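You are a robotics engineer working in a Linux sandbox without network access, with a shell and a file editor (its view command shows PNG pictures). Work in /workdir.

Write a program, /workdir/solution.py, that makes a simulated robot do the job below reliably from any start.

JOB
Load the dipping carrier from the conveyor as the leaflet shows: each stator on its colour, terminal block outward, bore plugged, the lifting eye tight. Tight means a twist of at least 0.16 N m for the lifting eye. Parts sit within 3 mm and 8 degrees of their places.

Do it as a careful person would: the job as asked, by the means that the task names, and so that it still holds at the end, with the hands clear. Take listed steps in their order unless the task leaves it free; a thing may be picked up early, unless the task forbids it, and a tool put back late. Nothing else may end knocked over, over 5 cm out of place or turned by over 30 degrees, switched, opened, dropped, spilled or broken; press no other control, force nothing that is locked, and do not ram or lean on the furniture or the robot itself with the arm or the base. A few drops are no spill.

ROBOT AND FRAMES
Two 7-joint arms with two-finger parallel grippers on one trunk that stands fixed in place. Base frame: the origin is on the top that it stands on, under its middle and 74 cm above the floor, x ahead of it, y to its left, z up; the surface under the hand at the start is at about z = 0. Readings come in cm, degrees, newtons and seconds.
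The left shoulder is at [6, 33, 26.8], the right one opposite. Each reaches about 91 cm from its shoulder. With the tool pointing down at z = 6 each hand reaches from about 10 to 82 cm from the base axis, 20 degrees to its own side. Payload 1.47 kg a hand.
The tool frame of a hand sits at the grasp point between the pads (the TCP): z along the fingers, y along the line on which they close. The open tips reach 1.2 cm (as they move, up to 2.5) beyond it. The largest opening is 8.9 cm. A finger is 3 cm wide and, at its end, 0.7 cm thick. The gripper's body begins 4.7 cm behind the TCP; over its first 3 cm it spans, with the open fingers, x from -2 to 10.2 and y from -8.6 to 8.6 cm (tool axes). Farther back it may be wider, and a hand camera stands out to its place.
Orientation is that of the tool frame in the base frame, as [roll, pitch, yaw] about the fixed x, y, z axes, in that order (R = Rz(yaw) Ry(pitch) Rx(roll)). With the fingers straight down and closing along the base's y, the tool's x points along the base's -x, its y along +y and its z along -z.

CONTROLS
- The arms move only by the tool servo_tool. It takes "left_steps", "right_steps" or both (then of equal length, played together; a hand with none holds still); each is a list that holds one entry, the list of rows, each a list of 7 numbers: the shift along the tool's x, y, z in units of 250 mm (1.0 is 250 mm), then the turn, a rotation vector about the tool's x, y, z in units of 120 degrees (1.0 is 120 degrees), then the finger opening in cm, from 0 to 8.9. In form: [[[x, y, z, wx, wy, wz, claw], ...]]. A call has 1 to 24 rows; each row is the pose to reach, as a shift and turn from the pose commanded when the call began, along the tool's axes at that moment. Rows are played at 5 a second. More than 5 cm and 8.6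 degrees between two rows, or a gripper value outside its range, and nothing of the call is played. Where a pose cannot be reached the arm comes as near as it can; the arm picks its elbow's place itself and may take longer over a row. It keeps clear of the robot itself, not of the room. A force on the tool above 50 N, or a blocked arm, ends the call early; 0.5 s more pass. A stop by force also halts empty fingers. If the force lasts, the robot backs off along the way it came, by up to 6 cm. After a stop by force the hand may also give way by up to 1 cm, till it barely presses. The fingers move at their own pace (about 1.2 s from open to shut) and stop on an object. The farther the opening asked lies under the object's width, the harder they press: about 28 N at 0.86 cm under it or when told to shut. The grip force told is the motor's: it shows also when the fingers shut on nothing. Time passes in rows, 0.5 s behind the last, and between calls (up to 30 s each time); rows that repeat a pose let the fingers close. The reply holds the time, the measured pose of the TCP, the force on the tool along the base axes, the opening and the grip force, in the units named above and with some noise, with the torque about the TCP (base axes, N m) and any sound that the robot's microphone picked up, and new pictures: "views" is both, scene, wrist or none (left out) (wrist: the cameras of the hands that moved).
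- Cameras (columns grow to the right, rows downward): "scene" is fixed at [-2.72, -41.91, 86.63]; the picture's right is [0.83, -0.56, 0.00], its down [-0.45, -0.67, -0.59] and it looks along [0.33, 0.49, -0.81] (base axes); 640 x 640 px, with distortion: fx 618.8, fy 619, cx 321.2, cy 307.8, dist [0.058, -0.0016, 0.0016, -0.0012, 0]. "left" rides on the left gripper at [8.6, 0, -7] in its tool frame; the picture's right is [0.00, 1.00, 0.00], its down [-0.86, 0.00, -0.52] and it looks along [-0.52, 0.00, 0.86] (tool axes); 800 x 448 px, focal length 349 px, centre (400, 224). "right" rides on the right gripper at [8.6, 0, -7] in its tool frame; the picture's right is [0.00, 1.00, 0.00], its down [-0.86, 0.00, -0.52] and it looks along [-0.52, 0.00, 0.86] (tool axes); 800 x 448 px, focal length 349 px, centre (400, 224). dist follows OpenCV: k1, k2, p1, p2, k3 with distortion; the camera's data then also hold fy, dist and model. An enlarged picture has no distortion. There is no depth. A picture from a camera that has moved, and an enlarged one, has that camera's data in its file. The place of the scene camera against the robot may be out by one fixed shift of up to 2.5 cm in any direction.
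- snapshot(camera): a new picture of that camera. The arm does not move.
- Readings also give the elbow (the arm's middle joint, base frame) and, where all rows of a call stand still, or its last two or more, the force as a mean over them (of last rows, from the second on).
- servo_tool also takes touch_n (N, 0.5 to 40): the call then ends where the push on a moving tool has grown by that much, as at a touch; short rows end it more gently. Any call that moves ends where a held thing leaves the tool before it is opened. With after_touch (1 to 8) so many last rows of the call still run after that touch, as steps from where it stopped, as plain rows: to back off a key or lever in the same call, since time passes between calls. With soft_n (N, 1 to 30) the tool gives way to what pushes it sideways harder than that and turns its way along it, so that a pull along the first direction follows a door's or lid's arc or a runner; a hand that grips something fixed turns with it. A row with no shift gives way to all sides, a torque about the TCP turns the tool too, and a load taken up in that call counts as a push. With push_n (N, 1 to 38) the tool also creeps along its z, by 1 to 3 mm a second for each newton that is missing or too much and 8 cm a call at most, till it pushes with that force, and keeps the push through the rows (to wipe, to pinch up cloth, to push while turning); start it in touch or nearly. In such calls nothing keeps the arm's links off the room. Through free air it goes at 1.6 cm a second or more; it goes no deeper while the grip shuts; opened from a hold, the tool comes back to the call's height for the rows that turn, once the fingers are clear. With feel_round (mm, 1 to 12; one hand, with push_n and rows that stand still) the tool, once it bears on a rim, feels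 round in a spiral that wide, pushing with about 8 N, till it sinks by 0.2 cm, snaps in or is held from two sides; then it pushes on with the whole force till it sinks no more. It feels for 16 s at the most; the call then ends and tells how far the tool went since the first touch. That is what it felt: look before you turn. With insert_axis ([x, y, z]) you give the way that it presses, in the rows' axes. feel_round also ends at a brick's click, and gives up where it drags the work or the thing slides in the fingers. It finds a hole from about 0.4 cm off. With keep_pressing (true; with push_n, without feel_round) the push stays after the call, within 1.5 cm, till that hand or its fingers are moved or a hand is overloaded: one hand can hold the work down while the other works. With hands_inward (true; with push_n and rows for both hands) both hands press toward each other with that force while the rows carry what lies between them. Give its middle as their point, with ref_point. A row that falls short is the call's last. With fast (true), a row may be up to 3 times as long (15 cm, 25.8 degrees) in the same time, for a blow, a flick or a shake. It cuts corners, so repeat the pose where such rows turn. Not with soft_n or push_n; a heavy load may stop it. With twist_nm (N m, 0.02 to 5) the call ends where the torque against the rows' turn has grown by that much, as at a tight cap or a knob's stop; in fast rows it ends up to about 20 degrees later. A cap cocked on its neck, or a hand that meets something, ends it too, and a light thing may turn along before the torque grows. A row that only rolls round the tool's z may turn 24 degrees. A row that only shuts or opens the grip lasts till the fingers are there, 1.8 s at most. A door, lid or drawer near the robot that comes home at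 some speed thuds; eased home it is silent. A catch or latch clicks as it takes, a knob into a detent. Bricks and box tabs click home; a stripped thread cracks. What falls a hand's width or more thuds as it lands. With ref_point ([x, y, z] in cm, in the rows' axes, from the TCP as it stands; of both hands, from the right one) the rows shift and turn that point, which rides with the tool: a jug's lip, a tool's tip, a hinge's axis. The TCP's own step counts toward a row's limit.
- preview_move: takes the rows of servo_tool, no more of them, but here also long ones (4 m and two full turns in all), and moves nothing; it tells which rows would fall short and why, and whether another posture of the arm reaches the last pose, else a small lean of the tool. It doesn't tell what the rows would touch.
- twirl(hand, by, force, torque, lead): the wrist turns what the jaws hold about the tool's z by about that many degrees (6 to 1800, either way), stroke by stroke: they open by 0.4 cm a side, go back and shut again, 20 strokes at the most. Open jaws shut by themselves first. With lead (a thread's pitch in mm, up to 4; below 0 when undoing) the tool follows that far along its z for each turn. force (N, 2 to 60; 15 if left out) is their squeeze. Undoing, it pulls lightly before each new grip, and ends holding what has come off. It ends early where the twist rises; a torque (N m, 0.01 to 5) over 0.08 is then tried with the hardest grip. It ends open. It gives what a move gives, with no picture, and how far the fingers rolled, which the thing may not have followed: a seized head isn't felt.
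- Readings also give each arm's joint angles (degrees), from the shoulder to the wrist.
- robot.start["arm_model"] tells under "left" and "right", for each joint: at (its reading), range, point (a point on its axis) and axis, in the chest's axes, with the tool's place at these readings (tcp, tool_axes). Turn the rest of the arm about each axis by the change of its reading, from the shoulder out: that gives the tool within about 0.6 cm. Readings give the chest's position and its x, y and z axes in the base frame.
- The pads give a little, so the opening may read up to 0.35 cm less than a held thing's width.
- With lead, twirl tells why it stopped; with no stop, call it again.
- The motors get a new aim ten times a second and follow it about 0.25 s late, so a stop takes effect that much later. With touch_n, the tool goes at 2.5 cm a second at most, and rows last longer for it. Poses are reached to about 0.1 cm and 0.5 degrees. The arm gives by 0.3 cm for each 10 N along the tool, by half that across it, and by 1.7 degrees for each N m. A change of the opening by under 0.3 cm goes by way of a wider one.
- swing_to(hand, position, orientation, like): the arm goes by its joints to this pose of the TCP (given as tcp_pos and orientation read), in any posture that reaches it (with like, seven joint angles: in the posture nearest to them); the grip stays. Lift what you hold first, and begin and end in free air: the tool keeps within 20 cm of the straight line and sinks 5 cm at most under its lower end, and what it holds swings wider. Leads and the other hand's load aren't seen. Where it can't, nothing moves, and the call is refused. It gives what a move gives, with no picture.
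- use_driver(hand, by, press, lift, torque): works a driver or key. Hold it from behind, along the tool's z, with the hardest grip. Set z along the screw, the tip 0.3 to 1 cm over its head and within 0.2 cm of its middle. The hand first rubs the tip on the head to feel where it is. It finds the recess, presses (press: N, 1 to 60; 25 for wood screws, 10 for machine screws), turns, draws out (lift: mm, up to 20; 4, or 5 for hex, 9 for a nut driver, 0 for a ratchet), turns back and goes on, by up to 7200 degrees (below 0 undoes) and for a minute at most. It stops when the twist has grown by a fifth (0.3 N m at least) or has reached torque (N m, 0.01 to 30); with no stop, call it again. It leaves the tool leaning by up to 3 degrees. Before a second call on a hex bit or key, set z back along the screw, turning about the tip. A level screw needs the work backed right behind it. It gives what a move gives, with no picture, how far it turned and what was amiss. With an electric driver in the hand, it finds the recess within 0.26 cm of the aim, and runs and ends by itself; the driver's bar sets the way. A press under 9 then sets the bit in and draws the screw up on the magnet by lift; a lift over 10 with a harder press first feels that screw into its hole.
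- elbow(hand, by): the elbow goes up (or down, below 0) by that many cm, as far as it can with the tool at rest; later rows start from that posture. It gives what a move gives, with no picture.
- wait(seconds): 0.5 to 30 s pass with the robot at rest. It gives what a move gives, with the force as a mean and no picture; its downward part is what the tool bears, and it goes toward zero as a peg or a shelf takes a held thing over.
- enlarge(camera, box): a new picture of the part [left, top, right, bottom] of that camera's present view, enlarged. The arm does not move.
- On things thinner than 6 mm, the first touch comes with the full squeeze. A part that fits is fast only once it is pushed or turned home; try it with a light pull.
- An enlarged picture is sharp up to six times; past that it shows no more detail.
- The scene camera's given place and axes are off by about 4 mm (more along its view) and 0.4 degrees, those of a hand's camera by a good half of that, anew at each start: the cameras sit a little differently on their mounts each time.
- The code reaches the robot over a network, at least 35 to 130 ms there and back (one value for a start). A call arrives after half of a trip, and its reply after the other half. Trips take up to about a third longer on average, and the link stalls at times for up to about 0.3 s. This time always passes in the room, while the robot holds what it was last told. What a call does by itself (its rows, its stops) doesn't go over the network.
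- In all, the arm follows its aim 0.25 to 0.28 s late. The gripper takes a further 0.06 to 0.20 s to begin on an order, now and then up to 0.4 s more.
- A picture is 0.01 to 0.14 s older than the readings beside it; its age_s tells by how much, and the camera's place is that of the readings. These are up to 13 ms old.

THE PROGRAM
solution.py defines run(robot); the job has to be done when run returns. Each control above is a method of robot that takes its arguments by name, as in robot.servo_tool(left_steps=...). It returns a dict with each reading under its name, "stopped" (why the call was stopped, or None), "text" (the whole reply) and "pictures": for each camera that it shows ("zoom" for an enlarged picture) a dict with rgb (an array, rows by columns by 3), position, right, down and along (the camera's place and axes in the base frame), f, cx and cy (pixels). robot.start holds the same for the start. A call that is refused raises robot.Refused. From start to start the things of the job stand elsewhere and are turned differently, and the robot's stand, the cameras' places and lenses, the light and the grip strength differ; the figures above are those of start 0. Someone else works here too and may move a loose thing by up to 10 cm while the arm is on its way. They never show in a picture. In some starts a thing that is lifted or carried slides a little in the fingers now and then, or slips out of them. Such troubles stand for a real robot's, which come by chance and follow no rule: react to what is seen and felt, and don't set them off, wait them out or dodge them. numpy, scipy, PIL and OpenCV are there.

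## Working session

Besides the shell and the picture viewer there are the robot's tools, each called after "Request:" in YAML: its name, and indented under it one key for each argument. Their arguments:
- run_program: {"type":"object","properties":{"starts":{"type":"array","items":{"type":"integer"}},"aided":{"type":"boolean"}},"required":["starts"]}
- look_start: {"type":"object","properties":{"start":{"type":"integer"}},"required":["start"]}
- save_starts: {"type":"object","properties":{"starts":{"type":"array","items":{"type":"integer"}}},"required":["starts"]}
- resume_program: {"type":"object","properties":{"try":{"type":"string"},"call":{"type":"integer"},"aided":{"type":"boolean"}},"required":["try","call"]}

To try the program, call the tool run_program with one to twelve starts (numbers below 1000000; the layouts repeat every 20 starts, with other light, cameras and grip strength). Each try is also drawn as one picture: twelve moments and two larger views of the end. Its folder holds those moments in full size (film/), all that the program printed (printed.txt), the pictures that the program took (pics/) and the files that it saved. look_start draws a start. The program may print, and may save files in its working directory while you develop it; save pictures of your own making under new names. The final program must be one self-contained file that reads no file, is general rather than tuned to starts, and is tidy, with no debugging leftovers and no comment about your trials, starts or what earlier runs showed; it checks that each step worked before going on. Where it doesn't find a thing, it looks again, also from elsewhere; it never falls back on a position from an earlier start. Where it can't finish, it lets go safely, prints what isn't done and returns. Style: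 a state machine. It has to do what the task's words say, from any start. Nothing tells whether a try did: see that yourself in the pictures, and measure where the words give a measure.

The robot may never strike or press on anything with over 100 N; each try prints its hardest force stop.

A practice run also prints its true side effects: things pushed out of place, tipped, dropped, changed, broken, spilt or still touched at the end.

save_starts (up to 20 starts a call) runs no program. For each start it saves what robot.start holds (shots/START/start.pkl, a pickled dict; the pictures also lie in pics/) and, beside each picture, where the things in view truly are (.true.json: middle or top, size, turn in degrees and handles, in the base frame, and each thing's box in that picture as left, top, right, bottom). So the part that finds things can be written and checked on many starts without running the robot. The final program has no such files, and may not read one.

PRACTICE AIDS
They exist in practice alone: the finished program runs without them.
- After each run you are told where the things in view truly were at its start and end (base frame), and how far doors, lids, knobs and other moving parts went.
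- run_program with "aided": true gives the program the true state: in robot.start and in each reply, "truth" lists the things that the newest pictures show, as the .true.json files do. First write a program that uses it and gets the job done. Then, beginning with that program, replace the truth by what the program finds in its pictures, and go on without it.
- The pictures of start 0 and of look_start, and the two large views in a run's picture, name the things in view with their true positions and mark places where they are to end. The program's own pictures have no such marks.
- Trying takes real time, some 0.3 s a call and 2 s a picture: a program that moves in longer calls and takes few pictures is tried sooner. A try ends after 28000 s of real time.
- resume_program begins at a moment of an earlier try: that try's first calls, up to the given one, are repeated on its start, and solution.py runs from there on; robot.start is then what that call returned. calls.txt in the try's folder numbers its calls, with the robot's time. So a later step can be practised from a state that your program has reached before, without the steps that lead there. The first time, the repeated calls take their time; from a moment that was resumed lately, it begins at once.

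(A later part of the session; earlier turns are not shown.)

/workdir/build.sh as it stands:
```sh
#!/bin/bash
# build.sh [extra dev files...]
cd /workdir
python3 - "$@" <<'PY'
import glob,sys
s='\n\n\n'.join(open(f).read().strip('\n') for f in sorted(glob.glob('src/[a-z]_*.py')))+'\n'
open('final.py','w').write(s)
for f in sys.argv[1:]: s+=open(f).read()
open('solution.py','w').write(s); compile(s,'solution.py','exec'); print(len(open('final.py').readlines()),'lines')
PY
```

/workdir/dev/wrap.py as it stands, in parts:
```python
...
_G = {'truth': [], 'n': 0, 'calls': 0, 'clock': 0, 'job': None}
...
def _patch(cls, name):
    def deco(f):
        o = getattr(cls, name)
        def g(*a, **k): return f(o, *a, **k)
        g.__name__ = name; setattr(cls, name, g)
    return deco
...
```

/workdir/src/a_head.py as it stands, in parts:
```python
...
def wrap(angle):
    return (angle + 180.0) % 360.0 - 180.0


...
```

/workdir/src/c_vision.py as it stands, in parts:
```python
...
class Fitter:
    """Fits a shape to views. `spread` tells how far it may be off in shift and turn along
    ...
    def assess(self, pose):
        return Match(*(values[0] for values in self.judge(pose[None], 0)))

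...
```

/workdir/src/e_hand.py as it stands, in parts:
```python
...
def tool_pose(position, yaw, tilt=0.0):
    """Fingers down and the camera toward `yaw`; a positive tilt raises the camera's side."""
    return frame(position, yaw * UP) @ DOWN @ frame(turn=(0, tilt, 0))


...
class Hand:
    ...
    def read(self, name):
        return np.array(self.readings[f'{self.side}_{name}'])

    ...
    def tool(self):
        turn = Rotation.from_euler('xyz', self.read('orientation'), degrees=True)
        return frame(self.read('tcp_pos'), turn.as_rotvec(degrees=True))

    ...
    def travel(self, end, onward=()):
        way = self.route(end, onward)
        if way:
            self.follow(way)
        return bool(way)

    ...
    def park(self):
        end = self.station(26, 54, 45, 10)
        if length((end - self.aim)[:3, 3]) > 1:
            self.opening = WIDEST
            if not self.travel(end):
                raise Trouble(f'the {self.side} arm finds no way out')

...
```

```bash
cd /workdir && cat src/e_hand.py src/f_plan.py
```

```text
# ---------------------------------------------------------------- the hands

DOWN = frame(turn=(180, 0, 0))
WRIST_LIMIT = 160
HIGH = 33.0


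class Trouble(Exception):
    """A step has gone wrong."""


class Dropped(Trouble):
    """The held part has left the fingers."""


def tool_pose(position, yaw, tilt=0.0):
    """Fingers down and the camera toward `yaw`; a positive tilt raises the camera's side."""
    return frame(position, yaw * UP) @ DOWN @ frame(turn=(0, tilt, 0))


def yaw_of(tool):
    return bearing([tool[..., 0, 0] - tool[..., 1, 1], tool[..., 1, 0] + tool[..., 0, 1]])


def viewpoint(point, distance, yaw, tilt):
    """The tool's pose from which its camera sees a point just clear of the fingers."""
    sight = transform(CAMERA_MOUNT, distance * unit(np.array([0, -0.15, 1])))[0]
    return tool_pose(point, yaw, tilt) @ frame(-sight)


def backed(tool, distance):
    return tool @ frame(-distance * UP)


def raised(pose, height):
    return shifted(pose, max(0.0, height - pose[2, 3]) * UP)


def line(corners, stride, turn=8.0):
    """Poses along the corners, at most `stride` cm and `turn` degrees apart."""
    poses = []
    for start, end in zip(corners, corners[1:]):
        change = invert(start) @ end
        count = 1 + int(max(length(change[:3, 3]) / stride, length(turn_of(change)) / turn))
        share = np.arange(1, count + 1)[:, None] / count
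        poses += list(start @ frame(share * change[:3, 3], share * turn_of(change)))
    return poses


class Hand:
    """An arm with its gripper and camera. `aim` is the pose that it was last commanded to."""

    def __init__(self, robot, side, scene):
        self.robot, self.side, self.scene = robot, side, scene
        self.readings = robot.start
        self.shoulder = SHOULDERS[side]
        self.outward = np.sign(self.shoulder[1])
        self.camera = Camera()
        self.aim, self.opening = self.tool, WIDEST
        self.held = self.hold = None

    def read(self, name):
        return np.array(self.readings[f'{self.side}_{name}'])

    @property
    def tool(self):
        turn = Rotation.from_euler('xyz', self.read('orientation'), degrees=True)
        return frame(self.read('tcp_pos'), turn.as_rotvec(degrees=True))

    @property
    def width(self):
        return float(self.read('grip_width'))

    @property
    def wrist(self):
        """The present wrist angle, on the same side of a half turn as the last joint."""
        joint = self.outward * self.read('joint angles')[6]
        return joint + wrap(self.wrist_at(self.aim) - joint)

    def wrist_at(self, tool):
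        return wrap(yaw_of(tool) - self.azimuth(tool[..., :3, 3]))

    def azimuth(self, points):
        return bearing((points[..., :2] - self.shoulder).T)

    def radius(self, points):
        return length(points[..., :2] - self.shoulder)

    def strain(self, tools):
        """How awkward poses are for the arm: 0 is easy, above 3 hardly possible."""
        radius = self.radius(backed(tools, 25)[..., :3, 3])
        wrist = abs(self.wrist_at(tools)) / WRIST_LIMIT
        return (wrist ** 2 + 10 * (wrist > 1) + (tilt_of(tools @ DOWN) / 45) ** 2
                + 4 * ramp(radius, 20, 11) ** 2 + 4 * ramp(radius, 58, 72))

    def look(self):
        picture = self.robot.snapshot(camera=self.side)['pictures'][self.side]
        view = View(picture, self.camera, self.width)
        self.camera.note(view, self.tool)
        return view

    # Moving

    def rows(self, poses):
        rows, turn = [], np.zeros(3)
        for change in invert(self.aim) @ np.array(poses):
            short = turn_of(change)
            long = short - 360 * unit(short)
            turn = short if length(short - turn) <= length(long - turn) else long
            rows.append([*change[:3, 3] / 25, *turn / 120, self.opening])
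        return {f'{self.side}_steps': [np.array(rows).tolist()]}

    def reaches(self, poses):
        try:
            return 'fall short' not in self.robot.preview_move(**self.rows(poses))['text']
        except self.robot.Refused:
            return False

    def play(self, poses, **options):
        """Go through the poses. True if a touch or a twist, as asked for, has ended that."""
        for batch in np.array_split(poses, 1 + (len(poses) - 1) // 22):
            start = self.aim
            self.readings = self.robot.servo_tool(**self.rows(batch), **options)
            stopped = self.readings['stopped'] or ''
            error = invert(batch[-1]) @ self.tool
            self.aim = self.tool
            if self.held and ('left the tool' in stopped or self.width < self.opening + 0.35):
                raise Dropped(f'the {self.held.name} has left the fingers')
            if "row's line" in stopped:
                way = unit((batch[-1] - start)[:3, 3])
                self.aim = shifted(start, way * dot(way, (self.tool - start)[:3, 3]))
            if 'asked' in stopped:
                return True
            if stopped or length(error[:3, 3]) > 1.2 or length(turn_of(error)) > 3:
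                raise Trouble(stopped or f'the {self.side} arm has fallen short')
            if 'push_n' not in options:
                self.aim = batch[-1] @ frame(0.12 * error[:3, 3], 0.12 * turn_of(error))
        return False

    def move(self, end, stride=1.5):
        self.play(line([self.aim, end], stride) + [end] * 2)

    def feel(self, end, force, stride=0.5):
        """Move straight to a pose, or until the push has grown by `force`; True at a touch."""
        return self.play(line([self.aim, end], stride), touch_n=force)

    def roll(self, angle, pace=8.0, **options):
        """Turn about the tool's z; a positive angle is clockwise from above."""
        turns = np.linspace(0, angle, 2 + int(abs(angle) / pace))[1:, None] * UP
        return self.play(self.aim @ frame(turn=turns), **options)

    def grip(self, opening):
        self.opening = float(np.clip(opening, 0, WIDEST))
        self.play([self.aim] * 3)

    def release(self, opening):
        if self.held:
            self.held.pose = self.tool @ self.hold
        self.held = None
        self.grip(opening)

    def twist(self):
        """The torque against a clockwise turn, as the median of several readings."""
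        return np.median([self.robot.wait(seconds=0.5)[f'{self.side}_moment'][2]
                          for _ in range(5)])

    # Finding a way

    def gap(self, tool, cloud):
        """How far the gripper and what it holds keep from the cloud at a pose."""
        gap = gripper_shape(round(max(self.width, self.opening), 1)).gap(tool, cloud)
        return min(gap, self.held.shape.gap(tool @ self.hold, cloud)) if self.held else gap

    def sweep(self, start, end):
        """Corners of a way that keeps off the arm's column and within the wrist's range."""
        ends = []
        for tool, wrist in ((start, self.wrist), (end, self.wrist_at(end))):
            place = tool[:3, 3]
            lean = frame(turn=-self.azimuth(place) * UP) @ tool @ DOWN @ frame(turn=-wrist * UP)
            ends.append([*place, *turn_of(lean), wrist, min(self.radius(place), 24)])
        change = np.subtract(*ends)
        count = 2 + int(max(length(change[:3]) / 7, abs(change[6]) / 24))
        corners = []
        for values in np.linspace(*ends, min(count, 18)):
            place, lean, (wrist, least) = np.split(values, [3, 6])
            azimuth = self.azimuth(place)
            place = place + toward(azimuth) * max(0, least - self.radius(place))
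            corners.append(frame(place, azimuth * UP) @ frame(turn=lean) @ tool_pose(0, wrist))
        return corners

    def route(self, end, onward=()):
        """The lowest clear way to a pose, if the arm can take it and go `onward`; else None."""
        cloud, ways = self.scene.cloud(self.held), []
        wanted = min(1.0, self.gap(end, cloud) - 0.1)
        if wanted < 0:
            return None
        for height in np.arange(min(self.aim[2, 3], end[2, 3]), HIGH + 8, 1.5):
            way = self.sweep(raised(self.aim, height), raised(end, height))
            ways.append((min(self.gap(tool, cloud) for tool in way[:1] + line(way, 2.0)), way))
            if ways[-1][0] >= wanted:
                break
        gap, way = max(ways, key=lambda option: round(option[0], 1))
        return [*way, end] if gap >= 0 and self.reaches([*way, end, *onward]) else None

    def follow(self, way):
        self.play(line([self.aim, *way], 2.5 if self.held else 4.0) + way[-1:] * 2)

    def travel(self, end, onward=()):
        way = self.route(end, onward)
        if way:
            self.follow(way)
        return bool(way)

    def rise(self, height):
        """Straight up, or as far as the arm gets."""
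        for lower in (0, 3, 6, 9):
            end = raised(self.aim, height - lower)
            if self.reaches([end]):
                self.move(end, 3.0)
                return

    def station(self, x, y, yaw, tilt=25.0):
        """A pose high above the table, given for the left hand and mirrored for the right."""
        return tool_pose((x, y * self.outward, HIGH), yaw * self.outward, tilt)

    def park(self):
        end = self.station(26, 54, 45, 10)
        if length((end - self.aim)[:3, 3]) > 1:
            self.opening = WIDEST
            if not self.travel(end):
                raise Trouble(f'the {self.side} arm finds no way out')

    def look_around(self, point, distance):
        """Views of a point from up to three sides."""
        self.opening = WIDEST
        views = []
        for wrist in np.array([115, 0, -115]) * (1 if self.wrist > 0 else -1):
            for farther, share in grid((0, 6, 14), (1, 0.5)):
                yaw = self.azimuth(point) + share * wrist
                if self.travel(viewpoint(point, distance + farther, yaw, farther - 8)):
                    views.append(self.look())
                    break
        return views
# ---------------------------------------------------------------- choosing grasps and places

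# Where the pads may close on a part: its width there, the height on its axis, how far the tips
# may go past that point, and the tool's bearings about the axis (None: any). Each kind's first
# grip is the one that it is mounted with.
Grip = namedtuple('Grip', 'width height depth spins')
GRIPS = {'stator': [Grip(5.4, 3.1, 1.35, None)],
         'plug': [Grip(1.6, 6.3, 0.9, None), Grip(2.9, 3.3, 1.0, None)],
         'eye': [Grip(0.9, 3.36, 1.5, (0, 180)), Grip(4.3, 3.36, 1.0, (90, 270)),
                 Grip(2.6, 0.6, 0.8, None)]}

# What a grasp is good for, best first: to mount the part, to stand it on the table for a new
# grasp, or only to lay it there.
MOUNT, STAND, LAY = range(3)
APPROACH = 6.0
Grasp = namedtuple('Grasp', 'cost purpose relative width opening')


def resting_tilt(pitch, purpose):
    """The tool's tilt at which a part, gripped at a pitch to its axis, stands or lies."""
    return pitch - 90 * np.sign(pitch) * (purpose == LAY)


def table_gap(tools, opening):
    corners = np.vstack([box.lattice(1, []) for box in gripper_shape(opening).solids])
    return transform(tools, corners)[..., 2].min(-1)


def grasp_options(hand, part, goal, purpose):
    """Grasps that keep off the table and suit the purpose, the easiest first."""
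    options = []
    for rank, grip in enumerate(GRIPS[part.kind][:1 if purpose == MOUNT else None]):
        spins = grip.spins or bearing(part.pose[2, :2]) + np.arange(0, 360, 15)
        pitches, sides, depths = np.arange(-180, 180, 10), (-1.1, 0, 1.1), (grip.depth, 0.4)
        if purpose == MOUNT and part.kind == 'plug':
            pitches, depths = np.arange(-30, 31, 10), (grip.depth, 0.65)
        elif purpose == MOUNT:
            spins, pitches, sides, depths = (0, 180), (0,), (0,), depths[:1]
        spin, pitch, side, depth = grid(spins, pitches, sides, depths).T
        pads = frame(np.column_stack([side, 0 * side, depth - tip_reach(grip.width)]))
        relative = (frame(grip.height * UP, spin[:, None] * UP) @ DOWN
                    @ frame(turn=pitch[:, None] * toward(90)) @ pads)
        tools = part.pose @ relative
        tilt = resting_tilt(pitch, purpose)
        height = min(part.shape.size) / 2 if purpose == LAY else grip.height
        resting = frame(height * UP) @ DOWN @ frame(turn=tilt[:, None] * toward(90)) @ pads
        cost = (hand.strain(tools) + (tilt / 45) ** 2 + 2 * abs(tools[:, 2, 1])
                + 0.2 * (rank + abs(side)) + 0.7 * (grip.depth - depth))
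        if purpose == MOUNT and part.kind == 'stator':
            cost += hand.strain(goal @ relative)
        usable = ((cost < 8) & (table_gap(tools, grip.width) > 0.1)
                  & (abs(tilt) <= 60) & (table_gap(resting, grip.width) > 0.2))
        options += [Grasp(c, purpose, r, grip.width, None)
                    for c, r in zip(cost[usable], relative[usable])]
    return sorted(options, key=lambda grasp: grasp.cost)


def clear_grasps(part, options, cloud):
    """Those options that the fingers can get to, with the opening for it, the best first."""
    own = np.insert(transform(part.pose, part.shape.points), 3, 0, 1)
    grasps = []
    for grasp in options[:900]:
        tool = part.pose @ grasp.relative
        shut = gripper_shape(round(grasp.width + 0.4, 1))
        if shut.gap(tool, cloud) < 0.1 or shut.gap(tool, own) < 0.1:
            continue
        for spare in (1.9, 0.8):
            opening = round(grasp.width + spare, 1)
            gap = min(gripper_shape(opening).gap(backed(tool, distance), cloud)
                      for distance in np.linspace(0, APPROACH, 4))
            if gap > 0.1:
                cost = grasp.cost + ramp(gap, 1.0, 0) + 0.5 * (spare < 1)
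                grasps.append(grasp._replace(cost=cost, opening=opening))
        if len(grasps) > 200:
            break
    return sorted(grasps, key=lambda grasp: grasp.cost)


def plan_grasp(hand, part, goal, purposes):
    """The best grasp that the arm can reach and the way to its approach, or None."""
    cloud = hand.scene.cloud(part)
    for purpose in purposes:
        refused = []
        for grasp in clear_grasps(part, grasp_options(hand, part, goal, purpose), cloud):
            tool = part.pose @ grasp.relative
            if len(refused) > 20 or any(length(turn_of(other @ tool)) < 8 for other in refused):
                continue
            hand.opening = grasp.opening
            way = hand.route(backed(tool, APPROACH), [tool, shifted(tool, 7 * UP)])
            if way:
                return grasp, way
            refused.append(invert(tool))
    return None


def free_places(hand):
    """Places on the table with room around them and in the hand's easy reach, the best first."""
    scene = hand.scene
    places = scene.carrier.pose[:3, 3] + grid(steps(-20, 26, 3), steps(-48, 48, 3), [0])
    places = places[abs(hand.radius(places) - 37) < 12]
    room = KDTree(scene.cloud(hand.held)[:, :2]).query(places[:, :2])[0]
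    cost = (0.1 * length(places - hand.aim[:3, 3]) + 0.1 * abs(hand.radius(places) - 38)
            - np.minimum(room, 13))
    return places[room > 5][np.argsort(cost[room > 5])]


def resting_tools(hand, purpose):
    """Tool poses at which the held part stands or lies on a free place, the best first."""
    axis = hand.hold[:3, 2]
    tilt = resting_tilt(bearing([-axis[2], axis[0]]), purpose)
    for place in free_places(hand)[:12:3]:
        azimuth = hand.azimuth(place)
        tools = np.array([tool_pose(place, azimuth + wrist, tilt) for wrist in steps(-150, 150, 27)])
        lowest = transform(tools[0] @ hand.hold, hand.held.shape.points)[:, 2].min()
        cost = hand.strain(tools) + abs(hand.wrist_at(tools) - hand.wrist) / 200
        if purpose == LAY:
            cost += 2 * dot((tools @ hand.hold)[:, :3, 2], toward(azimuth))
        yield from shifted(tools, -lowest * UP)[np.argsort(cost)]


def mounting_tools(hand, goal):
    """Tool poses at which the held part is at its goal, the best first."""
    tools = (goal @ invert(hand.hold))[None]
    if hand.held.kind == 'plug':
        spins = bearing(goal[:3, 0]) - yaw_of(tools[0]) + np.array([0, 180])
    elif hand.held.kind == 'eye':
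        wrist = hand.wrist_at(tools[0])
        spins = np.array([np.clip(wrist % 180, 30, 150), 90]) - wrist
    else:
        return tools
    tools = goal @ frame(turn=spins[:, None] * UP) @ invert(hand.hold)
    return tools if hand.held.kind == 'eye' else tools[np.argsort(hand.strain(tools))]
```

```bash
cd /workdir && cat src/g_job.py; cat dev/wrap.py; cat dev/off.py
```

```text
# ---------------------------------------------------------------- the job

# Stations (x, y, yaw, tilt) from which the table is looked over, for the left hand.
OVERVIEWS = [(30, 50, 10, 22), (38, 28, 0, 22), (22, 15, -25, 15), (30, 6, -50, 25)]
OUTSKIRTS = [(48, 30, 0, 25), (46, 54, 20, 25), (14, 60, 80, 15), (14, 8, -80, 10)]

# Heights of a part's foot above its goal: where it is carried to, and where it starts to go in.
HOVER = {'stator': 10.4, 'plug': 10.4, 'eye': 2.3}
ENTRY = {'stator': 2.4, 'plug': 6.6, 'eye': 1.5}
# The heights at which the foot may come to rest when it has gone in.
HOME = {'stator': (-0.6, 0.6), 'plug': (-0.8, 1.5), 'eye': (0.2, 1.4)}

THREAD_PITCH = 0.125
THREAD_START = 108
TIGHT = 0.28
MOST_TRIES = 10
MOST_TROUBLES = 25

Step = namedtuple('Step', 'kind colour')
STEPS = [Step(kind, colour) for kind in ('stator', 'plug') for colour in SEATS]
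EYE_STEP = Step('eye', None)


class Job:
    """The state machine. Each state is a method that returns the next state."""

    def __init__(self, robot):
        self.robot, self.scene = robot, Scene()
        self.hands = [Hand(robot, side, self.scene) for side in ('right', 'left')]
        self.hand = self.hands[0]
        self.step = self.part = self.grasp = self.first_hold = None
        self.tries, self.troubles = Counter(), 0

    def run(self):
        state = self.survey
        while state:
            try:
                state = state()
            except (Trouble, self.robot.Refused) as trouble:
                print(f'{state.__name__}: {trouble}')
                self.troubles += 1
                if isinstance(trouble, Dropped):
                    self.note_drop()
                state = self.recover if self.troubles < MOST_TROUBLES else self.finish

    # States

    def survey(self):
        """Look over the table with each hand, true its camera on the carrier, find the rest."""
        scene, views = self.scene, []
        for hand in self.hands:
            hand.rise(HIGH)
        for hand in self.hands:
            self.use(hand)
            own = self.overview(OVERVIEWS)
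            if scene.carrier.pose is None and not scene.find(scene.carrier, own):
                own += self.overview(OUTSKIRTS)
                if not scene.find(scene.carrier, own):
                    self.hands.reverse()
                    raise Trouble('the carrier is not in sight')
            centre = scene.carrier.pose[:3, 3]
            for wrist in (-115, 115):
                tool = viewpoint(centre, 39, hand.azimuth(centre) + wrist, 10)
                if hand.travel(raised(tool, HIGH - 2)):
                    own.append(hand.look())
            scene.calibrate(hand.camera, own)
            views += own
        for thing in scene.missing():
            scene.find(thing, views)
        return self.choose

    def choose(self):
        """Take the leaflet's first open step and a part for it."""
        scene = self.scene
        if scene.missing():
            return self.search
        scene.place_conveyor()
        self.note_seats()
        steps_left = self.open_steps()
        if not steps_left:
            return self.inspect
        self.step = steps_left[0]
        spare = [part for part in self.parts_for(self.step) if not part.seat]
        if self.part not in spare:
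            self.part = min(spare, key=lambda part: length(part.middle - scene.carrier.middle))
        if self.step.kind == 'plug':
            self.step = max((step for step in steps_left if step.kind == 'plug'),
                            key=lambda step: length(self.goal(step)[:3, 3] - self.part.middle))
        return self.approach if self.may_try(self.part) else self.finish

    def search(self):
        """Look for a missing thing: where it was last, then from ever more places."""
        thing, views = self.scene.missing()[0], []
        if not self.may_try(('search', thing)):
            return self.finish
        place = self.scene.carrier.middle if thing.last_seen is None else thing.last_seen
        for hand in self.hands_near(place):
            self.use(hand)
            for stations in (None, OVERVIEWS, OUTSKIRTS):
                views += (self.overview(stations) if stations
                          else hand.look_around(place * (1, 1, 0) + 3 * UP, 34))
                if self.scene.find(thing, views, thoroughly=True) and self.examine(thing):
                    return self.choose
                self.use(hand)
        print(f'The {thing.name} is nowhere in sight.')
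        self.tries['search', thing] += MOST_TRIES // 2
        return self.choose

    def approach(self):
        """Bring a hand over the part and see that it is still there."""
        part = self.part
        for hand in self.hands_near(part.middle):
            self.use(hand)
            plan = plan_grasp(hand, part, self.goal(self.step), (MOUNT, STAND, LAY))
            if plan:
                break
        else:
            part.lose()
            raise Trouble(f'no hand can get at the {part.name}')
        self.grasp, way = plan
        hand.follow(way)
        view, before = hand.look(), part.pose
        if not self.scene.track(part, [view]):
            part.lose()
        self.scene.review(view)
        if self.scene.missing() or apart(before, part.pose, 0.6, 8):
            return self.choose
        return self.pick

    def pick(self):
        """Close the fingers on the part and lift it."""
        hand, part, grasp = self.hand, self.part, self.grasp
        tool = part.pose @ grasp.relative
        hand.move(backed(tool, APPROACH - 1))
        if hand.feel(tool, 5) and apart(hand.tool, tool, 0.35, 3):
            part.lose()
            raise Trouble(f'the fingers have met something on their way to the {part.name}')
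        hand.grip(grasp.width - 1.4)
        if abs(hand.width - grasp.width) > 0.4:
            part.lose()
            raise Trouble(f'the fingers have closed to {hand.width} cm, not on the {part.name}')
        error = invert(hand.tool) @ tool
        hand.held = part
        hand.hold = (frame(error[:3, 3] * (1, 0, 1), turn_of(error) * (0, 1, 0))
                     @ invert(grasp.relative))
        self.first_hold = self.see_hold(hand.look())
        if hand.feel(shifted(hand.aim, 2.5 * UP), 12):
            hand.feel(tool, 12)
            hand.release(grasp.opening)
            part.lose()
            raise Trouble(f'the {part.name} is stuck')
        return self.carry if grasp.purpose == MOUNT else self.set_aside

    def carry(self):
        """Take the part to a safe height over its goal."""
        hand = self.hand
        for tool in mounting_tools(hand, self.goal(self.step)):
            if hand.travel(shifted(tool, HOVER[self.part.kind] * UP), [tool]):
                return self.insert
        return self.set_aside

    def set_aside(self):
        """Put the held part on a free place, to take it anew."""
        hand, part = self.hand, self.part
        cloud = self.scene.cloud(part)
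        fingers = gripper_shape(self.grasp.opening)
        for tool in resting_tools(hand, self.grasp.purpose):
            if fingers.gap(tool, cloud) > 0.15 and hand.travel(shifted(tool, 1.5 * UP), [tool]):
                break
        else:
            raise Trouble(f'there is no place to put the {part.name} down')
        hand.feel(shifted(tool, -1.0 * UP), 4, 0.3)
        self.let_go()
        self.examine(part)
        return self.choose

    def insert(self):
        """Line the part up by sight and lower it until it touches."""
        hand, scene, kind = self.hand, self.scene, self.part.kind
        for height in (ENTRY[kind], ENTRY[kind] - 0.1):
            view = hand.look()
            self.see_hold(view)
            target = scene.stators[self.step.colour] if kind == 'plug' else scene.carrier
            if not scene.track(target, [view]):
                target.lose()
                raise Trouble(f'the {target.name} is not where it was')
            tool = min(mounting_tools(hand, self.goal(self.step)),
                       key=lambda option: length(turn_of(invert(hand.aim) @ option)))
            hand.move(shifted(tool, height * UP))
        low, high = HOME[kind]
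        touched = hand.feel(shifted(tool, low * UP), 6, 0.35)
        if not touched or (hand.tool - tool)[2, 3] > high:
            print(f'The {self.part.name} has not gone in.')
            hand.move(shifted(tool, HOVER[kind] * UP))
            return self.set_aside
        if kind == 'eye':
            return self.start_thread
        self.let_go()
        return self.verify

    def verify(self):
        """See where the part has come to stand."""
        self.part.pose = self.goal(self.step)
        if not (self.scene.track(self.part, [self.hand.look()]) and self.fills(self.part, self.step)):
            self.examine(self.part)
        return self.choose

    def start_thread(self):
        """Turn the eye on under a light push, and pull to feel that the thread has caught."""
        hand = self.hand
        for _ in range(3):
            hand.roll(170, push_n=4)
            rest = hand.aim
            if hand.feel(shifted(rest, 0.6 * UP), 5, 0.15):
                hand.move(rest)
                return self.run_down
            hand.roll(-170)
            hand.feel(shifted(hand.aim, -1.0 * UP), 5, 0.2)
        hand.feel(shifted(hand.aim, 2 * UP), 10)
        return self.set_aside

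    def run_down(self):
        """Screw the eye down by half turns until the twist rises."""
        hand = self.hand
        for _ in range(14):
            self.regrip()
            if hand.roll(180, twist_nm=0.15):
                return self.tighten
            hand.move(shifted(hand.aim, -THREAD_PITCH / 2 * UP))
        self.let_go()
        raise Trouble('the lifting eye does not come tight')

    def tighten(self):
        """Turn on in small steps until the twist, read at rest, is well above what is asked."""
        hand = self.hand
        self.regrip()
        for _ in range(16):
            hand.roll(3)
            if hand.twist() >= TIGHT:
                self.let_go()
                self.part.pose = standing(*self.goal(EYE_STEP)[:3, 3], yaw_of(hand.tool))
                self.part.seat = EYE_STEP
                return self.choose
        return self.run_down if self.may_try('tighten') else self.finish

    def inspect(self):
        """Look the loaded carrier over from three sides; whatever is amiss is done again."""
        scene = self.scene
        views = self.hand.look_around(scene.carrier.middle, 28)
        if not scene.track(scene.carrier, views):
            scene.carrier.lose()
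            return self.choose
        for part in scene.parts:
            if not (scene.track(part, views) and self.fills(part, part.seat)):
                part.lose()
        return self.choose if scene.missing() and self.may_try('inspect') else self.finish

    def recover(self):
        """Get back to a state with an empty hand in free air."""
        hand = self.hand
        if hand.held:
            hand.rise(hand.aim[2, 3] + 5)
            return self.set_aside
        hand.grip(max(hand.width + 1.0, 3.0))
        hand.rise(max(hand.aim[2, 3], 20))
        return self.choose if all(h.camera.calibrated for h in self.hands) else self.survey

    def finish(self):
        """Leave nothing in the hands, take them away, and tell what isn't done."""
        for hand in sorted(self.hands, key=lambda hand: hand is not self.hand):
            try:
                if hand.held:
                    hand.feel(shifted(hand.aim, -hand.aim[2, 3] * UP), 4)
                    self.let_go()
                hand.park()
            except (Trouble, self.robot.Refused) as trouble:
                print(f'finish: {trouble}')
        names = {'stator': 'the {} stator is not on its seat', 'plug': 'the {} bore is not plugged',
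                 'eye': 'the lifting eye is not tight'}
        undone = [names[step.kind].format(step.colour) for step in self.open_steps()]
        print(f'Not done: {"; ".join(undone)}.' if undone else 'The carrier is loaded.')

    # The leaflet's steps

    def goal(self, step):
        if step.kind == 'plug':
            return self.scene.stators[step.colour].pose
        place = seat_place(step.colour) if step.colour else standing(0, 0, POST_TOP, THREAD_START)
        return self.scene.carrier.pose @ place

    def parts_for(self, step):
        return [part for part in self.scene.parts if part.kind == step.kind
                and (part.kind != 'stator' or part.colour == step.colour)]

    def open_steps(self):
        done = [part.seat for part in self.scene.parts]
        return [step for step in STEPS + [EYE_STEP] if step not in done]

    def fills(self, part, step):
        goal = self.goal(step._replace(kind='stator'))
        error = invert(goal) @ part.pose
        angle = length(turn_of(error)) if part.kind == 'stator' else tilt_of(error)
        return length(error[:3, 3]) < 0.27 and angle < 6

    def note_seats(self):
        for step in self.open_steps():
            for part in self.parts_for(step):
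                if step != EYE_STEP and not part.seat and self.fills(part, step):
                    part.seat = step

    def may_try(self, what):
        self.tries[what] += 1
        return self.tries[what] <= MOST_TRIES

    # Shared moves

    def hands_near(self, place):
        return sorted(self.hands, key=lambda hand: hand.radius(place) - 15 * (hand is self.hand))

    def use(self, hand):
        for other in self.hands:
            if other is not hand:
                self.hand = other
                other.park()
        self.hand = hand

    def overview(self, stations):
        hand = self.hand
        return [hand.look() for station in stations if hand.travel(hand.station(*station))]

    def examine(self, thing):
        """Look closely at a thing from several sides; it is lost if it isn't there."""
        self.use(self.hands_near(thing.middle)[0])
        views = self.hand.look_around(thing.middle, 19 + thing.shape.reach)
        if not (views and self.scene.examine(thing, views)):
            thing.lose()
        return thing.pose is not None

    def see_hold(self, view):
        hand, part = self.hand, self.part
        spread = np.array([0.2, 0.02, 0.2, 0.3, 3, 3 * (part.kind == 'stator')])
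        pose = fit_edges([view], part.shape, hand.tool @ hand.hold, spread, [], axes=hand.tool)
        part.pose = hand.tool @ hand.hold
        return invert(hand.tool) @ pose

    def let_go(self):
        hand = self.hand
        hand.release(min(self.grasp.opening, self.grasp.width + 1.2))
        hand.move(backed(hand.aim, APPROACH))

    def regrip(self):
        """Take the eye's ring again half a turn back, if the wrist has room for that."""
        hand = self.hand
        if hand.wrist + 180 > WRIST_LIMIT:
            return
        hand.release(5.8)
        hand.roll(-180, 22)
        hand.grip(0)
        if abs(hand.width - self.grasp.width) > 0.4:
            raise Trouble('the fingers have missed the ring of the lifting eye')

    def note_drop(self):
        hand = self.hand
        hand.held.pose = hand.tool @ hand.hold
        hand.held.lose()
        hand.held = None


def run(robot):
    Job(robot).run()


# ======================= development wrapper (not in the final file)
import pickle as _pk, time as _tm, traceback as _tb
from PIL import Image as _Im
np.set_printoptions(precision=2, suppress=True, linewidth=200)
_G = {'truth': [], 'n': 0, 'calls': 0, 'clock': 0, 'job': None}
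def _d(T): return 'None' if T is None else f"({T[0,3]:.2f},{T[1,3]:.2f},{T[2,3]:.2f}) yaw {bearing(T[:3,0]):.1f} tilt {tilt_of(T):.1f}"
def _true(t, T):
    k = {'stator': t.colour}.get(t.kind, t.kind); c = transform(T, t.shape.middle)[0]
    L = [x for x in _G['truth'] or [] if k in x['name']]
    return (min(L, key=lambda x: length(np.array(x['centre']) - c)) if L else None), c
def _terr(t, T):
    x, c = _true(t, T)
    return '' if x is None else f"| err {c - x['centre']} yaw {x['yaw']} tilt {x['tilt']}"
class _Rob:
    def __init__(s, r): s.r = r; s.start = r.start; s.Refused = r.Refused
    def __getattr__(s, n):
        def f(**k):
            _G['calls'] += 1
            r = getattr(s.r, n)(**k)
            if 'clock' in r: _G['clock'] = r['clock']
            if r.get('truth') is not None and n in ('snapshot', 'enlarge'): _G['truth'] = r['truth']
            if n == 'preview_move' and 'short' in r['text']: print('      preview:', r['text'][:230])
            if r.get('stopped'):
                h = 'left' if 'left_steps' in k else 'right'
                print('      stop:', r['stopped'][:110], r.get(h + '_tcp_pos'), r.get(h + '_force'))
            for l in r.get('text', '').split('\n'):
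                if l.startswith(('sound', 'heard')) or 'thud' in l: print('      ', l)
            return r
        return f
def _patch(cls, name):
    def deco(f):
        o = getattr(cls, name)
        def g(*a, **k): return f(o, *a, **k)
        g.__name__ = name; setattr(cls, name, g)
    return deco
@_patch(Hand, 'look')
def _(o, s, *a, **k):
    v = o(s, *a, **k); _G['n'] += 1; v.n = _G['n']
    _Im.fromarray(v.rgb).save(f'v{v.n:03d}.png', compress_level=1)
    _pk.dump(dict(side=s.side, given=v.given, bias=s.camera.bias, mount=s.camera.mount, focal=v.focal, centre=v.centre, width=s.width, tool=s.tool, truth=_G['truth'],
                  held=s.held and s.scene.loose.index(s.held), hold=s.hold, poses=[t.pose for t in s.scene.loose], joints=s.read('joint angles')), open(f'v{v.n:03d}.pkl', 'wb'))
    print(f'    view {v.n} {s.side} {s.tool[:3,3]} yaw {yaw_of(s.tool):.0f} lean {tilt_of(s.tool @ DOWN):.0f} J {s.read("joint angles").round().astype(int)}')
    return v
@_patch(Scene, 'accept')
def _(o, s, t, m):
    ok = o(s, t, m); print(f'    {"ok " if ok else "NO "}{t.name} {_d(m.pose)} c{m.colour:.2f} e{m.edges:.2f} s{m.seen:.1f}', _terr(t, m.pose)); return ok
@_patch(Thing, 'lose')
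def _(o, s): print('    LOSE', s.name, _d(s.pose), _terr(s, s.pose) if s.pose is not None else ''); return o(s)
@_patch(Hand, 'twist')
def _(o, s): r = o(s); print(f'      twist {r:.3f} yaw {yaw_of(s.tool):.1f} z {s.tool[2,3]:.2f}', s.read('force')); return r
@_patch(Job, 'see_hold')
def _(o, s, v):
    h = s.hand; old = h.hold; r = o(s, v); p = s.part
    x, c = _true(p, h.tool @ old); mid = lambda T: transform(T, p.shape.middle)[0]
    m = assess([v], p.shape, h.tool @ r, [])
    tr = '' if x is None else f"TRUE shift {rotate(invert(h.tool), x['centre'] - c)} yaw {wrap(x['yaw'] - bearing((h.tool @ old)[:3,0])):.0f} tilt {x['tilt']} (exp {tilt_of(h.tool @ old):.0f})"
    print(f'    hold v{v.n} {p.name} w{h.width} seen shift {mid(r) - mid(old)} turn {turn_of(r @ invert(old))} e{m.edges:.2f} s{m.seen:.2f} used {mid(h.hold) - mid(old)}', tr); return r
for _n in 'survey choose search approach pick carry set_aside insert verify start_thread run_down tighten inspect recover finish'.split() + globals().get('_MORE', []):
    @_patch(Job, _n)
    def _(o, s, _n=_n):
        if _n != 'choose': print(f"[{_G['calls']} t{_G['clock']:.0f} cpu{_tm.process_time():.0f}] {_n.upper()} {s.part and s.part.name} {s.step and s.step.colour}")
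        if _n == 'pick':
            g = s.grasp; T = s.part.pose @ g.relative; a = invert(g.relative)[:3, 2]
            print(f'    grasp {s.hand.side} purpose {g.purpose} cost {g.cost:.2f} width {g.width} open {g.opening} pitch {bearing([-a[2], a[0]]):.0f} lean {tilt_of(T @ DOWN):.0f} wrist {s.hand.wrist_at(T):.0f}')
        return o(s)
def run(robot):
    job = _G['job'] = Job(_Rob(robot))
    try:
        globals().get('_setup', lambda j: None)(job)
        job.run()
    except Exception: print(_tb.format_exc())
import glob,time,pickle,sys
from PIL import Image
exec(''.join(open(f).read() for f in sorted(glob.glob('/workdir/src/[a-z]_*.py'))))
np.set_printoptions(precision=2,suppress=True,linewidth=170)
def loadv(f,cams):
    p=pickle.load(open(f+'.pkl','rb')); p['rgb']=np.array(Image.open(f+'.png').convert('RGB')); r=p['last']
    h=min(('left','right'),key=lambda h:np.linalg.norm(p['position']-r[h+'_tcp_pos']))
    v=View(p,cams[h],r[h+'_grip_width']); v.tool=frame(r[h+'_tcp_pos'],Rotation.from_euler('xyz',r[h+'_orientation'],degrees=True).as_rotvec(degrees=True)); cams[h].note(v,v.tool); v.truth=p['reply'].get('truth'); v.rgb=p['rgb']; return v
def draw(v,items,scale=2,crop=None):
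    im=cv2.resize(v.rgb,None,fx=scale,fy=scale,interpolation=cv2.INTER_CUBIC)
    for s,T in items:
        eye,c,px,al=v.trace(s,T); ok=s.exposed(c,eye)&v.sight(px)[2]; px=v.pixels(px)
        for q in px[ok]: cv2.circle(im,tuple(((q+.5)*scale-.5).round().astype(int).tolist()),1,(255,0,255),-1)
    if crop:
        c=(v.pixels(transform(invert(v.pose)@T,s.middle))[0]*scale).astype(int); im=np.pad(im,((crop,crop),(crop,crop),(0,0))); c=np.clip(c,0,[800*scale,448*scale]); im=im[c[1]:c[1]+2*crop,c[0]:c[0]+2*crop]
    return im
def desc(T): return f"({T[0,3]:.2f},{T[1,3]:.2f},{T[2,3]:.2f}) yaw {bearing(T[:3,0]):.1f} tilt {tilt_of(T):.1f}"
def dm(m): return desc(m.pose)+f" c{m.colour:.2f} e{m.edges:.2f} s{m.seen:.1f} w{m.worth:.2f}"
S={c:stator_shape(c) for c in SEATS};S['plug']=plug_shape();S['eye']=eye_shape();S['carrier']=carrier_shape();S['leaflet']=leaflet_shape()
def terr(t,T,TR):
    k={'stator':t.colour}.get(t.kind,t.kind); c=transform(T,t.shape.middle)[0]
    L=[x for x in TR if k in x['name']]
    if not L: return 'no truth'
    x=min(L,key=lambda x:length(np.array(x['centre'])-c))
    return f"err {c-x['centre']} yaw {x['yaw']} tilt {x['tilt']}"
def loadn(D,n):
    f=f'/workdir/runs/{D}/v{n:03d}'; p=pickle.load(open(f+'.pkl','rb')); c=Camera(); c.bias,c.mount=p['bias'],p['mount']
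    if n<=12:
        for k in sorted(glob.glob(f'/workdir/runs/{D}/v*.pkl'))[12:]:
            q=pickle.load(open(k,'rb'))
            if q['side']==p['side']: c.bias,c.mount=q['bias'],q['mount']; break
    g=p['given']; pic=dict(rgb=np.array(Image.open(f+'.png').convert('RGB')),f=p['focal'],cx=p['centre'][0]+.5,cy=p['centre'][1]+.5,position=g[:3,3],right=g[:3,0],down=g[:3,1],along=g[:3,2])
    v=View(pic,c,p['width']); v.p=p; v.rgb=pic['rgb']; v.n=n; v.D='/workdir/runs/'+D; v.tool=p['tool']; v.truth=p['truth']; return v
def scene_at(v):
    sc=Scene()
    for k in sorted(glob.glob(v.D+'/v*.pkl')):
        P=pickle.load(open(k,'rb'))['poses']
        if all(T is not None for T in P[:6]):
            for t,T in zip(sc.loose,P): t.pose=T
            sc.place_conveyor(); break
    for t,T in zip(sc.loose,v.p['poses']): t.pose=T
    sc.TR=v.truth
    return sc
def drawall(v,things,scale=2):
    im=cv2.resize(v.rgb,None,fx=scale,fy=scale,interpolation=cv2.INTER_CUBIC)
    for t in things:
        if t.pose is None: continue
        eye,c,px,al=v.trace(t.shape,t.pose); ok=t.shape.exposed(c,eye)&v.sight(px)[2]; px=v.pixels(px)
        for q in px[ok]: cv2.circle(im,tuple(((q+.5)*scale-.5).round().astype(int).tolist()),2,(255,0,255),-1)
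    return im

def verbose():
    oa=Scene.accept
    def acc(s,t,m):
        ok=oa(s,t,m); print('   ','ok' if ok else 'NO',t.name,dm(m),f'{time.process_time():.1f}',terr(t,m.pose,s.TR)); return ok
    Scene.accept=acc
```

```bash
cd /workdir; ls runs | tail -30; cat dev/t4.py; grep -h "view" runs/010_start8/printed.txt | head -70
```

```text
002_start1
003_start1
004_start1
005_start1
006_start0
007_start8
008_start8
009_start11
009_start19
009_start2
009_start24
009_start29
009_start7
010_start3
010_start8
from off import *
verbose()
for D,n in (('010_start8',50),('010_start3',37)):
    v=loadn(D,n); sc=scene_at(v); t=[p for p in sc.plugs if length(p.pose[:3,3]-sc.stators['red'].pose[:3,3])<1][0]
    sc.track(t,[v]); V=[loadn(D,n+k) for k in (1,2,3)]; sc.examine(t,V)
    t.lose(); V=[loadn(D,n+k) for k in (4,5,6)]; sc.find(t,V,True)
V=[loadn(D,k) for k in range(1,13)]; sc=Scene(); sc.TR=[t for v in V for t in v.truth]
for t in sc.missing(): sc.find(t,V)
    view 1 right [ 30.08 -49.94  33.03] yaw -10 lean 22 J [-15 -58 -19 148 -10  67 -16]
    view 2 right [ 37.95 -28.03  33.01] yaw 0 lean 22 J [ -1 -50   9 147   5  61   4]
    view 3 right [ 22.13 -15.    32.94] yaw 25 lean 15 J [ 19 -66  19 147  16  82   4]
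    view 4 right [30.05 -5.92 33.05] yaw 50 lean 25 J [ 25 -45  17 145  20  56 -18]
    view 5 right [33.39 -1.02 31.04] yaw -64 lean 10 J [-22 -23  64 111  11  81 102]
    view 6 right [31.48  0.48 31.02] yaw 166 lean 10 J [  14   -9   31  111   13   82 -124]
    view 7 left [29.95 49.98 32.94] yaw 10 lean 22 J [-12 -59 -20 148 -12  68 -14]
    view 8 left [37.87 27.9  32.85] yaw 0 lean 22 J [  3 -50   6 147   2  61   7]
    view 9 left [21.9  14.92 32.89] yaw -25 lean 15 J [ 23 -65  18 148  14  81   7]
    view 10 left [30.09  5.87 32.98] yaw -50 lean 25 J [ 29 -44  14 145  17  55 -15]
    view 11 left [31.72 -0.27 30.96] yaw -166 lean 10 J [  49   -8   -2  112    9   81 -120]
    view 12 left [33.66  1.25 31.05] yaw 64 lean 10 J [ 33  -8  19 111  -6  81 117]
    view 13 left [35.02 21.64 16.31] yaw 90 lean 0 J [ 22 -27  -1 154  -1  53 112]
    view 14 left [34.97 21.49 10.35] yaw 90 lean 0 J [ 22 -19  -1 159   0  40 112]
    view 15 left [37.74 -4.82 15.11] yaw -45 lean 0 J [ 45  10   5 119  -1  52   6]
    view 16 left [37.8  -4.75  7.15] yaw -45 lean 0 J [ 47  18   3 123  -1  40   6]
    view 17 left [37.81 -4.64 10.74] yaw -45 lean 0 J [ 46  14   4 121  -1  45   5]
    view 18 left [35.03 30.25 16.23] yaw 89 lean 0 J [ 13 -32  -7 157  -5  54  98]
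    view 19 left [34.99 30.34 10.42] yaw 90 lean 0 J [ 12 -24  -8 162  -4  41  98]
    view 20 left [28.28  4.84 15.16] yaw -45 lean 0 J [ 57 -15  -5 146  -2  50   8]
    view 21 left [28.18  4.85  7.12] yaw -45 lean 0 J [ 57  -4  -5 151  -1  33   7]
    view 22 left [28.17  4.9  10.79] yaw -45 lean 0 J [ 56 -10  -4 149  -1  41   8]
    view 23 left [34.9  39.24 16.27] yaw -1 lean 0 J [ 18 -34 -29 156 -19  57   3]
    view 24 left [34.81 39.22 10.28] yaw 0 lean 0 J [ 18 -26 -33 161 -20  43   3]
    view 25 left [37.45 23.42 26.59] yaw 85 lean 8 J [ 17 -30  -4 139   6  70  96]
    view 26 left [43.69 11.74 26.52] yaw -30 lean 8 J [ 34  -2  -5 111   0  78   0]
    view 27 left [30.39 11.08 26.46] yaw -145 lean 8 J [ 54 -30  -5 140 -11  70 -92]
    view 28 left [33.73 24.19 23.45] yaw -129 lean 8 J [ 42 -40 -16 150 -19  69 -92]
    view 29 left [37.43 25.4  23.45] yaw -14 lean 8 J [ 18 -22  -4 136  -1  74   1]
    view 30 left [34.83 28.14 23.36] yaw 101 lean 8 J [ -4 -39   7 150  13  67  97]
    view 31 left [35.23 25.96 16.32] yaw 1 lean 0 J [ 18 -29  -4 155  -3  54  17]
    view 32 left [35.17 25.89 10.26] yaw 3 lean 0 J [ 18 -21  -4 161  -2  40  18]
    view 33 left [37.74  4.86 15.15] yaw 45 lean 0 J [ 22  -3  19 134   2  49  85]
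    view 34 left [37.75  4.93  7.05] yaw 45 lean 0 J [ 22   7  19 138  -4  35  89]
    view 35 left [37.79  4.79 10.73] yaw 45 lean 0 J [ 22   2  19 136  -1  42  87]
    view 36 left [34.81 48.11 16.22] yaw -0 lean 0 J [ -2 -26 -26 151 -14  53 -17]
    view 37 left [34.93 48.08 10.31] yaw 0 lean 0 J [ -1 -17 -28 156 -13  40 -18]
    view 38 left [28.23 -4.9  14.94] yaw 45 lean 0 J [ 21   0  38 131   0  49 105]
    view 39 left [28.34 -4.88  7.09] yaw 45 lean 0 J [ 23  12  36 134 -11  37 113]
    view 40 left [28.19 -4.93 11.15] yaw 45 lean 0 J [ 22   5  38 133  -5  43 108]
    view 41 right [ 26.41 -16.7   14.03] yaw 42 lean 0 J [ -9 -52  48 162  40  65 -36]
    view 42 right [ 26.38 -16.71   7.97] yaw 42 lean 0 J [-11 -42  58 166  47  50 -38]
    view 43 right [37.91  4.82 19.1 ] yaw 44 lean 0 J [-60 -28 100 113  30  65 -16]
    view 44 right [37.98  4.79 15.27] yaw 46 lean 0 J [-63 -30 105 116  34  60 -20]
    view 45 right [37.98  4.79 14.55] yaw 44 lean 0 J [-63 -31 106 117  35  60 -19]
    view 46 right [ 34.74 -19.07  13.8 ] yaw 29 lean 0 J [-30 -37  55 153  36  57 -32]
    view 47 right [ 34.81 -19.02   7.87] yaw 29 lean 0 J [-35 -26  66 156  37  42 -30]
    view 48 right [28.18  4.57 19.  ] yaw 135 lean 0 J [-14 -12  70 127  13  57 -86]
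    view 49 right [28.1   4.74 15.15] yaw 134 lean 0 J [-19  -2  78 131   3  50 -76]
    view 50 right [28.19  4.67 14.58] yaw 135 lean 0 J [-20   0  80 131  -1  49 -75]
    view 51 right [25.96  4.91 18.26] yaw 175 lean 8 J [  -1  -16   64  133    9   51 -118]
    view 52 right [29.4   6.66 18.16] yaw 60 lean 8 J [-49 -30  99 114  29  73 -23]
    view 53 right [29.34  2.97 18.3 ] yaw -55 lean 8 J [-38 -50  76 128  57  79  68]
    view 54 left [20.04  2.05 26.51] yaw -169 lean 8 J [ 82 -28 -10 137 -13  70 -91]
    view 55 left [32.35 -2.6  26.42] yaw -54 lean 8 J [ 62   0  -8 109   0  79   0]
    view 56 left [31.43 10.54 26.52] yaw 61 lean 8 J [ 47 -28  -9 138   4  69  99]
    view 57 left [30.09 50.05 32.81] yaw 10 lean 22 J [ 32 -81 -36 144 -46  90  20]
    view 58 left [37.98 27.94 33.  ] yaw 0 lean 22 J [ 52 -56 -26 144 -35  72  40]
    view 59 left [21.97 15.07 33.08] yaw -25 lean 15 J [ 68 -61  -7 147 -16  82  40]
    view 60 left [29.94  6.09 32.88] yaw -50 lean 25 J [ 77 -48 -22 145 -24  57  18]
    view 61 left [47.94 30.03 33.05] yaw -0 lean 25 J [ 51 -39 -36 135 -35  57  31]
    view 62 left [46.03 54.1  33.  ] yaw 20 lean 25 J [ 38 -44 -52 129 -43  60  24]
    view 63 left [13.75 59.95 33.1 ] yaw 80 lean 15 J [ -9 -70 -31 141 -41  94  50]
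    view 64 left [13.95  8.12 32.95] yaw -80 lean 10 J [ 73 -53  -1 144   0  79  -8]
    view 65 right [19.78  4.39 26.47] yaw 174 lean 8 J [  38  -20   32  128    3   66 -107]
    view 66 right [31.75 10.31 26.61] yaw 59 lean 8 J [30 14 33 94 -7 82  6]
    view 67 right [32.17 -2.93 26.44] yaw -55 lean 8 J [ 18 -18  24 128  16  68  90]
    view 68 right [ 29.88 -49.95  32.77] yaw -10 lean 22 J [  4 -65 -29 147 -26  73  -1]
    view 69 right [ 38.07 -27.91  32.98] yaw -0 lean 22 J [ 20 -49  -6 146 -11  62  19]
    view 70 right [ 22.09 -15.03  33.04] yaw 25 lean 15 J [ 38 -62   9 148   3  79  19]
```

```bash
cd /workdir && python3 - <<'EOF'
import re
s=open('dev/wrap.py').read()
s=s.replace("""@_patch(Hand, 'look')""","""@_patch(View, '__init__')
def _(o, s, picture, *a): o(s, picture, *a); _G['rgb'] = picture['rgb']
@_patch(Hand, 'look')""")
s=s.replace("_Im.fromarray(v.rgb)","_Im.fromarray(_G['rgb'])")
s=s.replace("m = assess([v], p.shape, h.tool @ r, [])","m = Fitter(p.shape, [v], [1] * 6).assess(h.tool @ r)")
s=s.replace("np.set_printoptions(","""import builtins as _bi
_LOG = open('log.txt', 'w', buffering=1)
def print(*a, **k):
    _bi.print(*a, file=_LOG)
    if not str(a[0]).startswith((' ', '[')): _bi.print(*a)
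np.set_printoptions(""",1)
open('dev/wrap.py','w').write(s)
EOF
cat > dev/x_elbow.py <<'EOF'

def _setup(job):
    h = job.hands[0]; job.hands[1].park()
    def show(t): print(t, h.tool[:3,3], h.read('joint angles').round(), h.read('elbow'), _G['clock'])
    def up(by=15):
        try:
            r = job.robot.elbow(hand=h.side, by=by); h.readings = r; print('ELBOW', r['stopped'], r['text'][:200].replace('\n',' | ')); show('after')
        except job.robot.Refused as e: print('refused', e)
    show('start'); up(); up(); up(40)
    for k in range(2):
        for p in [(26,-16,14,42),(38,5,19,44),(34,-19,14,29),(28,5,19,135),(29,3,18,-55)]:
            h.travel(tool_pose(p[:3],p[3])); 
        show('moved'); up()
    for p in [(26,-16,14,42),(38,5,19,44)]:
        h.travel(tool_pose(p[:3],p[3])); 
    show('moved'); up()
    h.park(); show('park'); up()
    raise Exception('end')
EOF
./build.sh dev/x_elbow.py dev/wrap.py
```

```text
1563 lines
```

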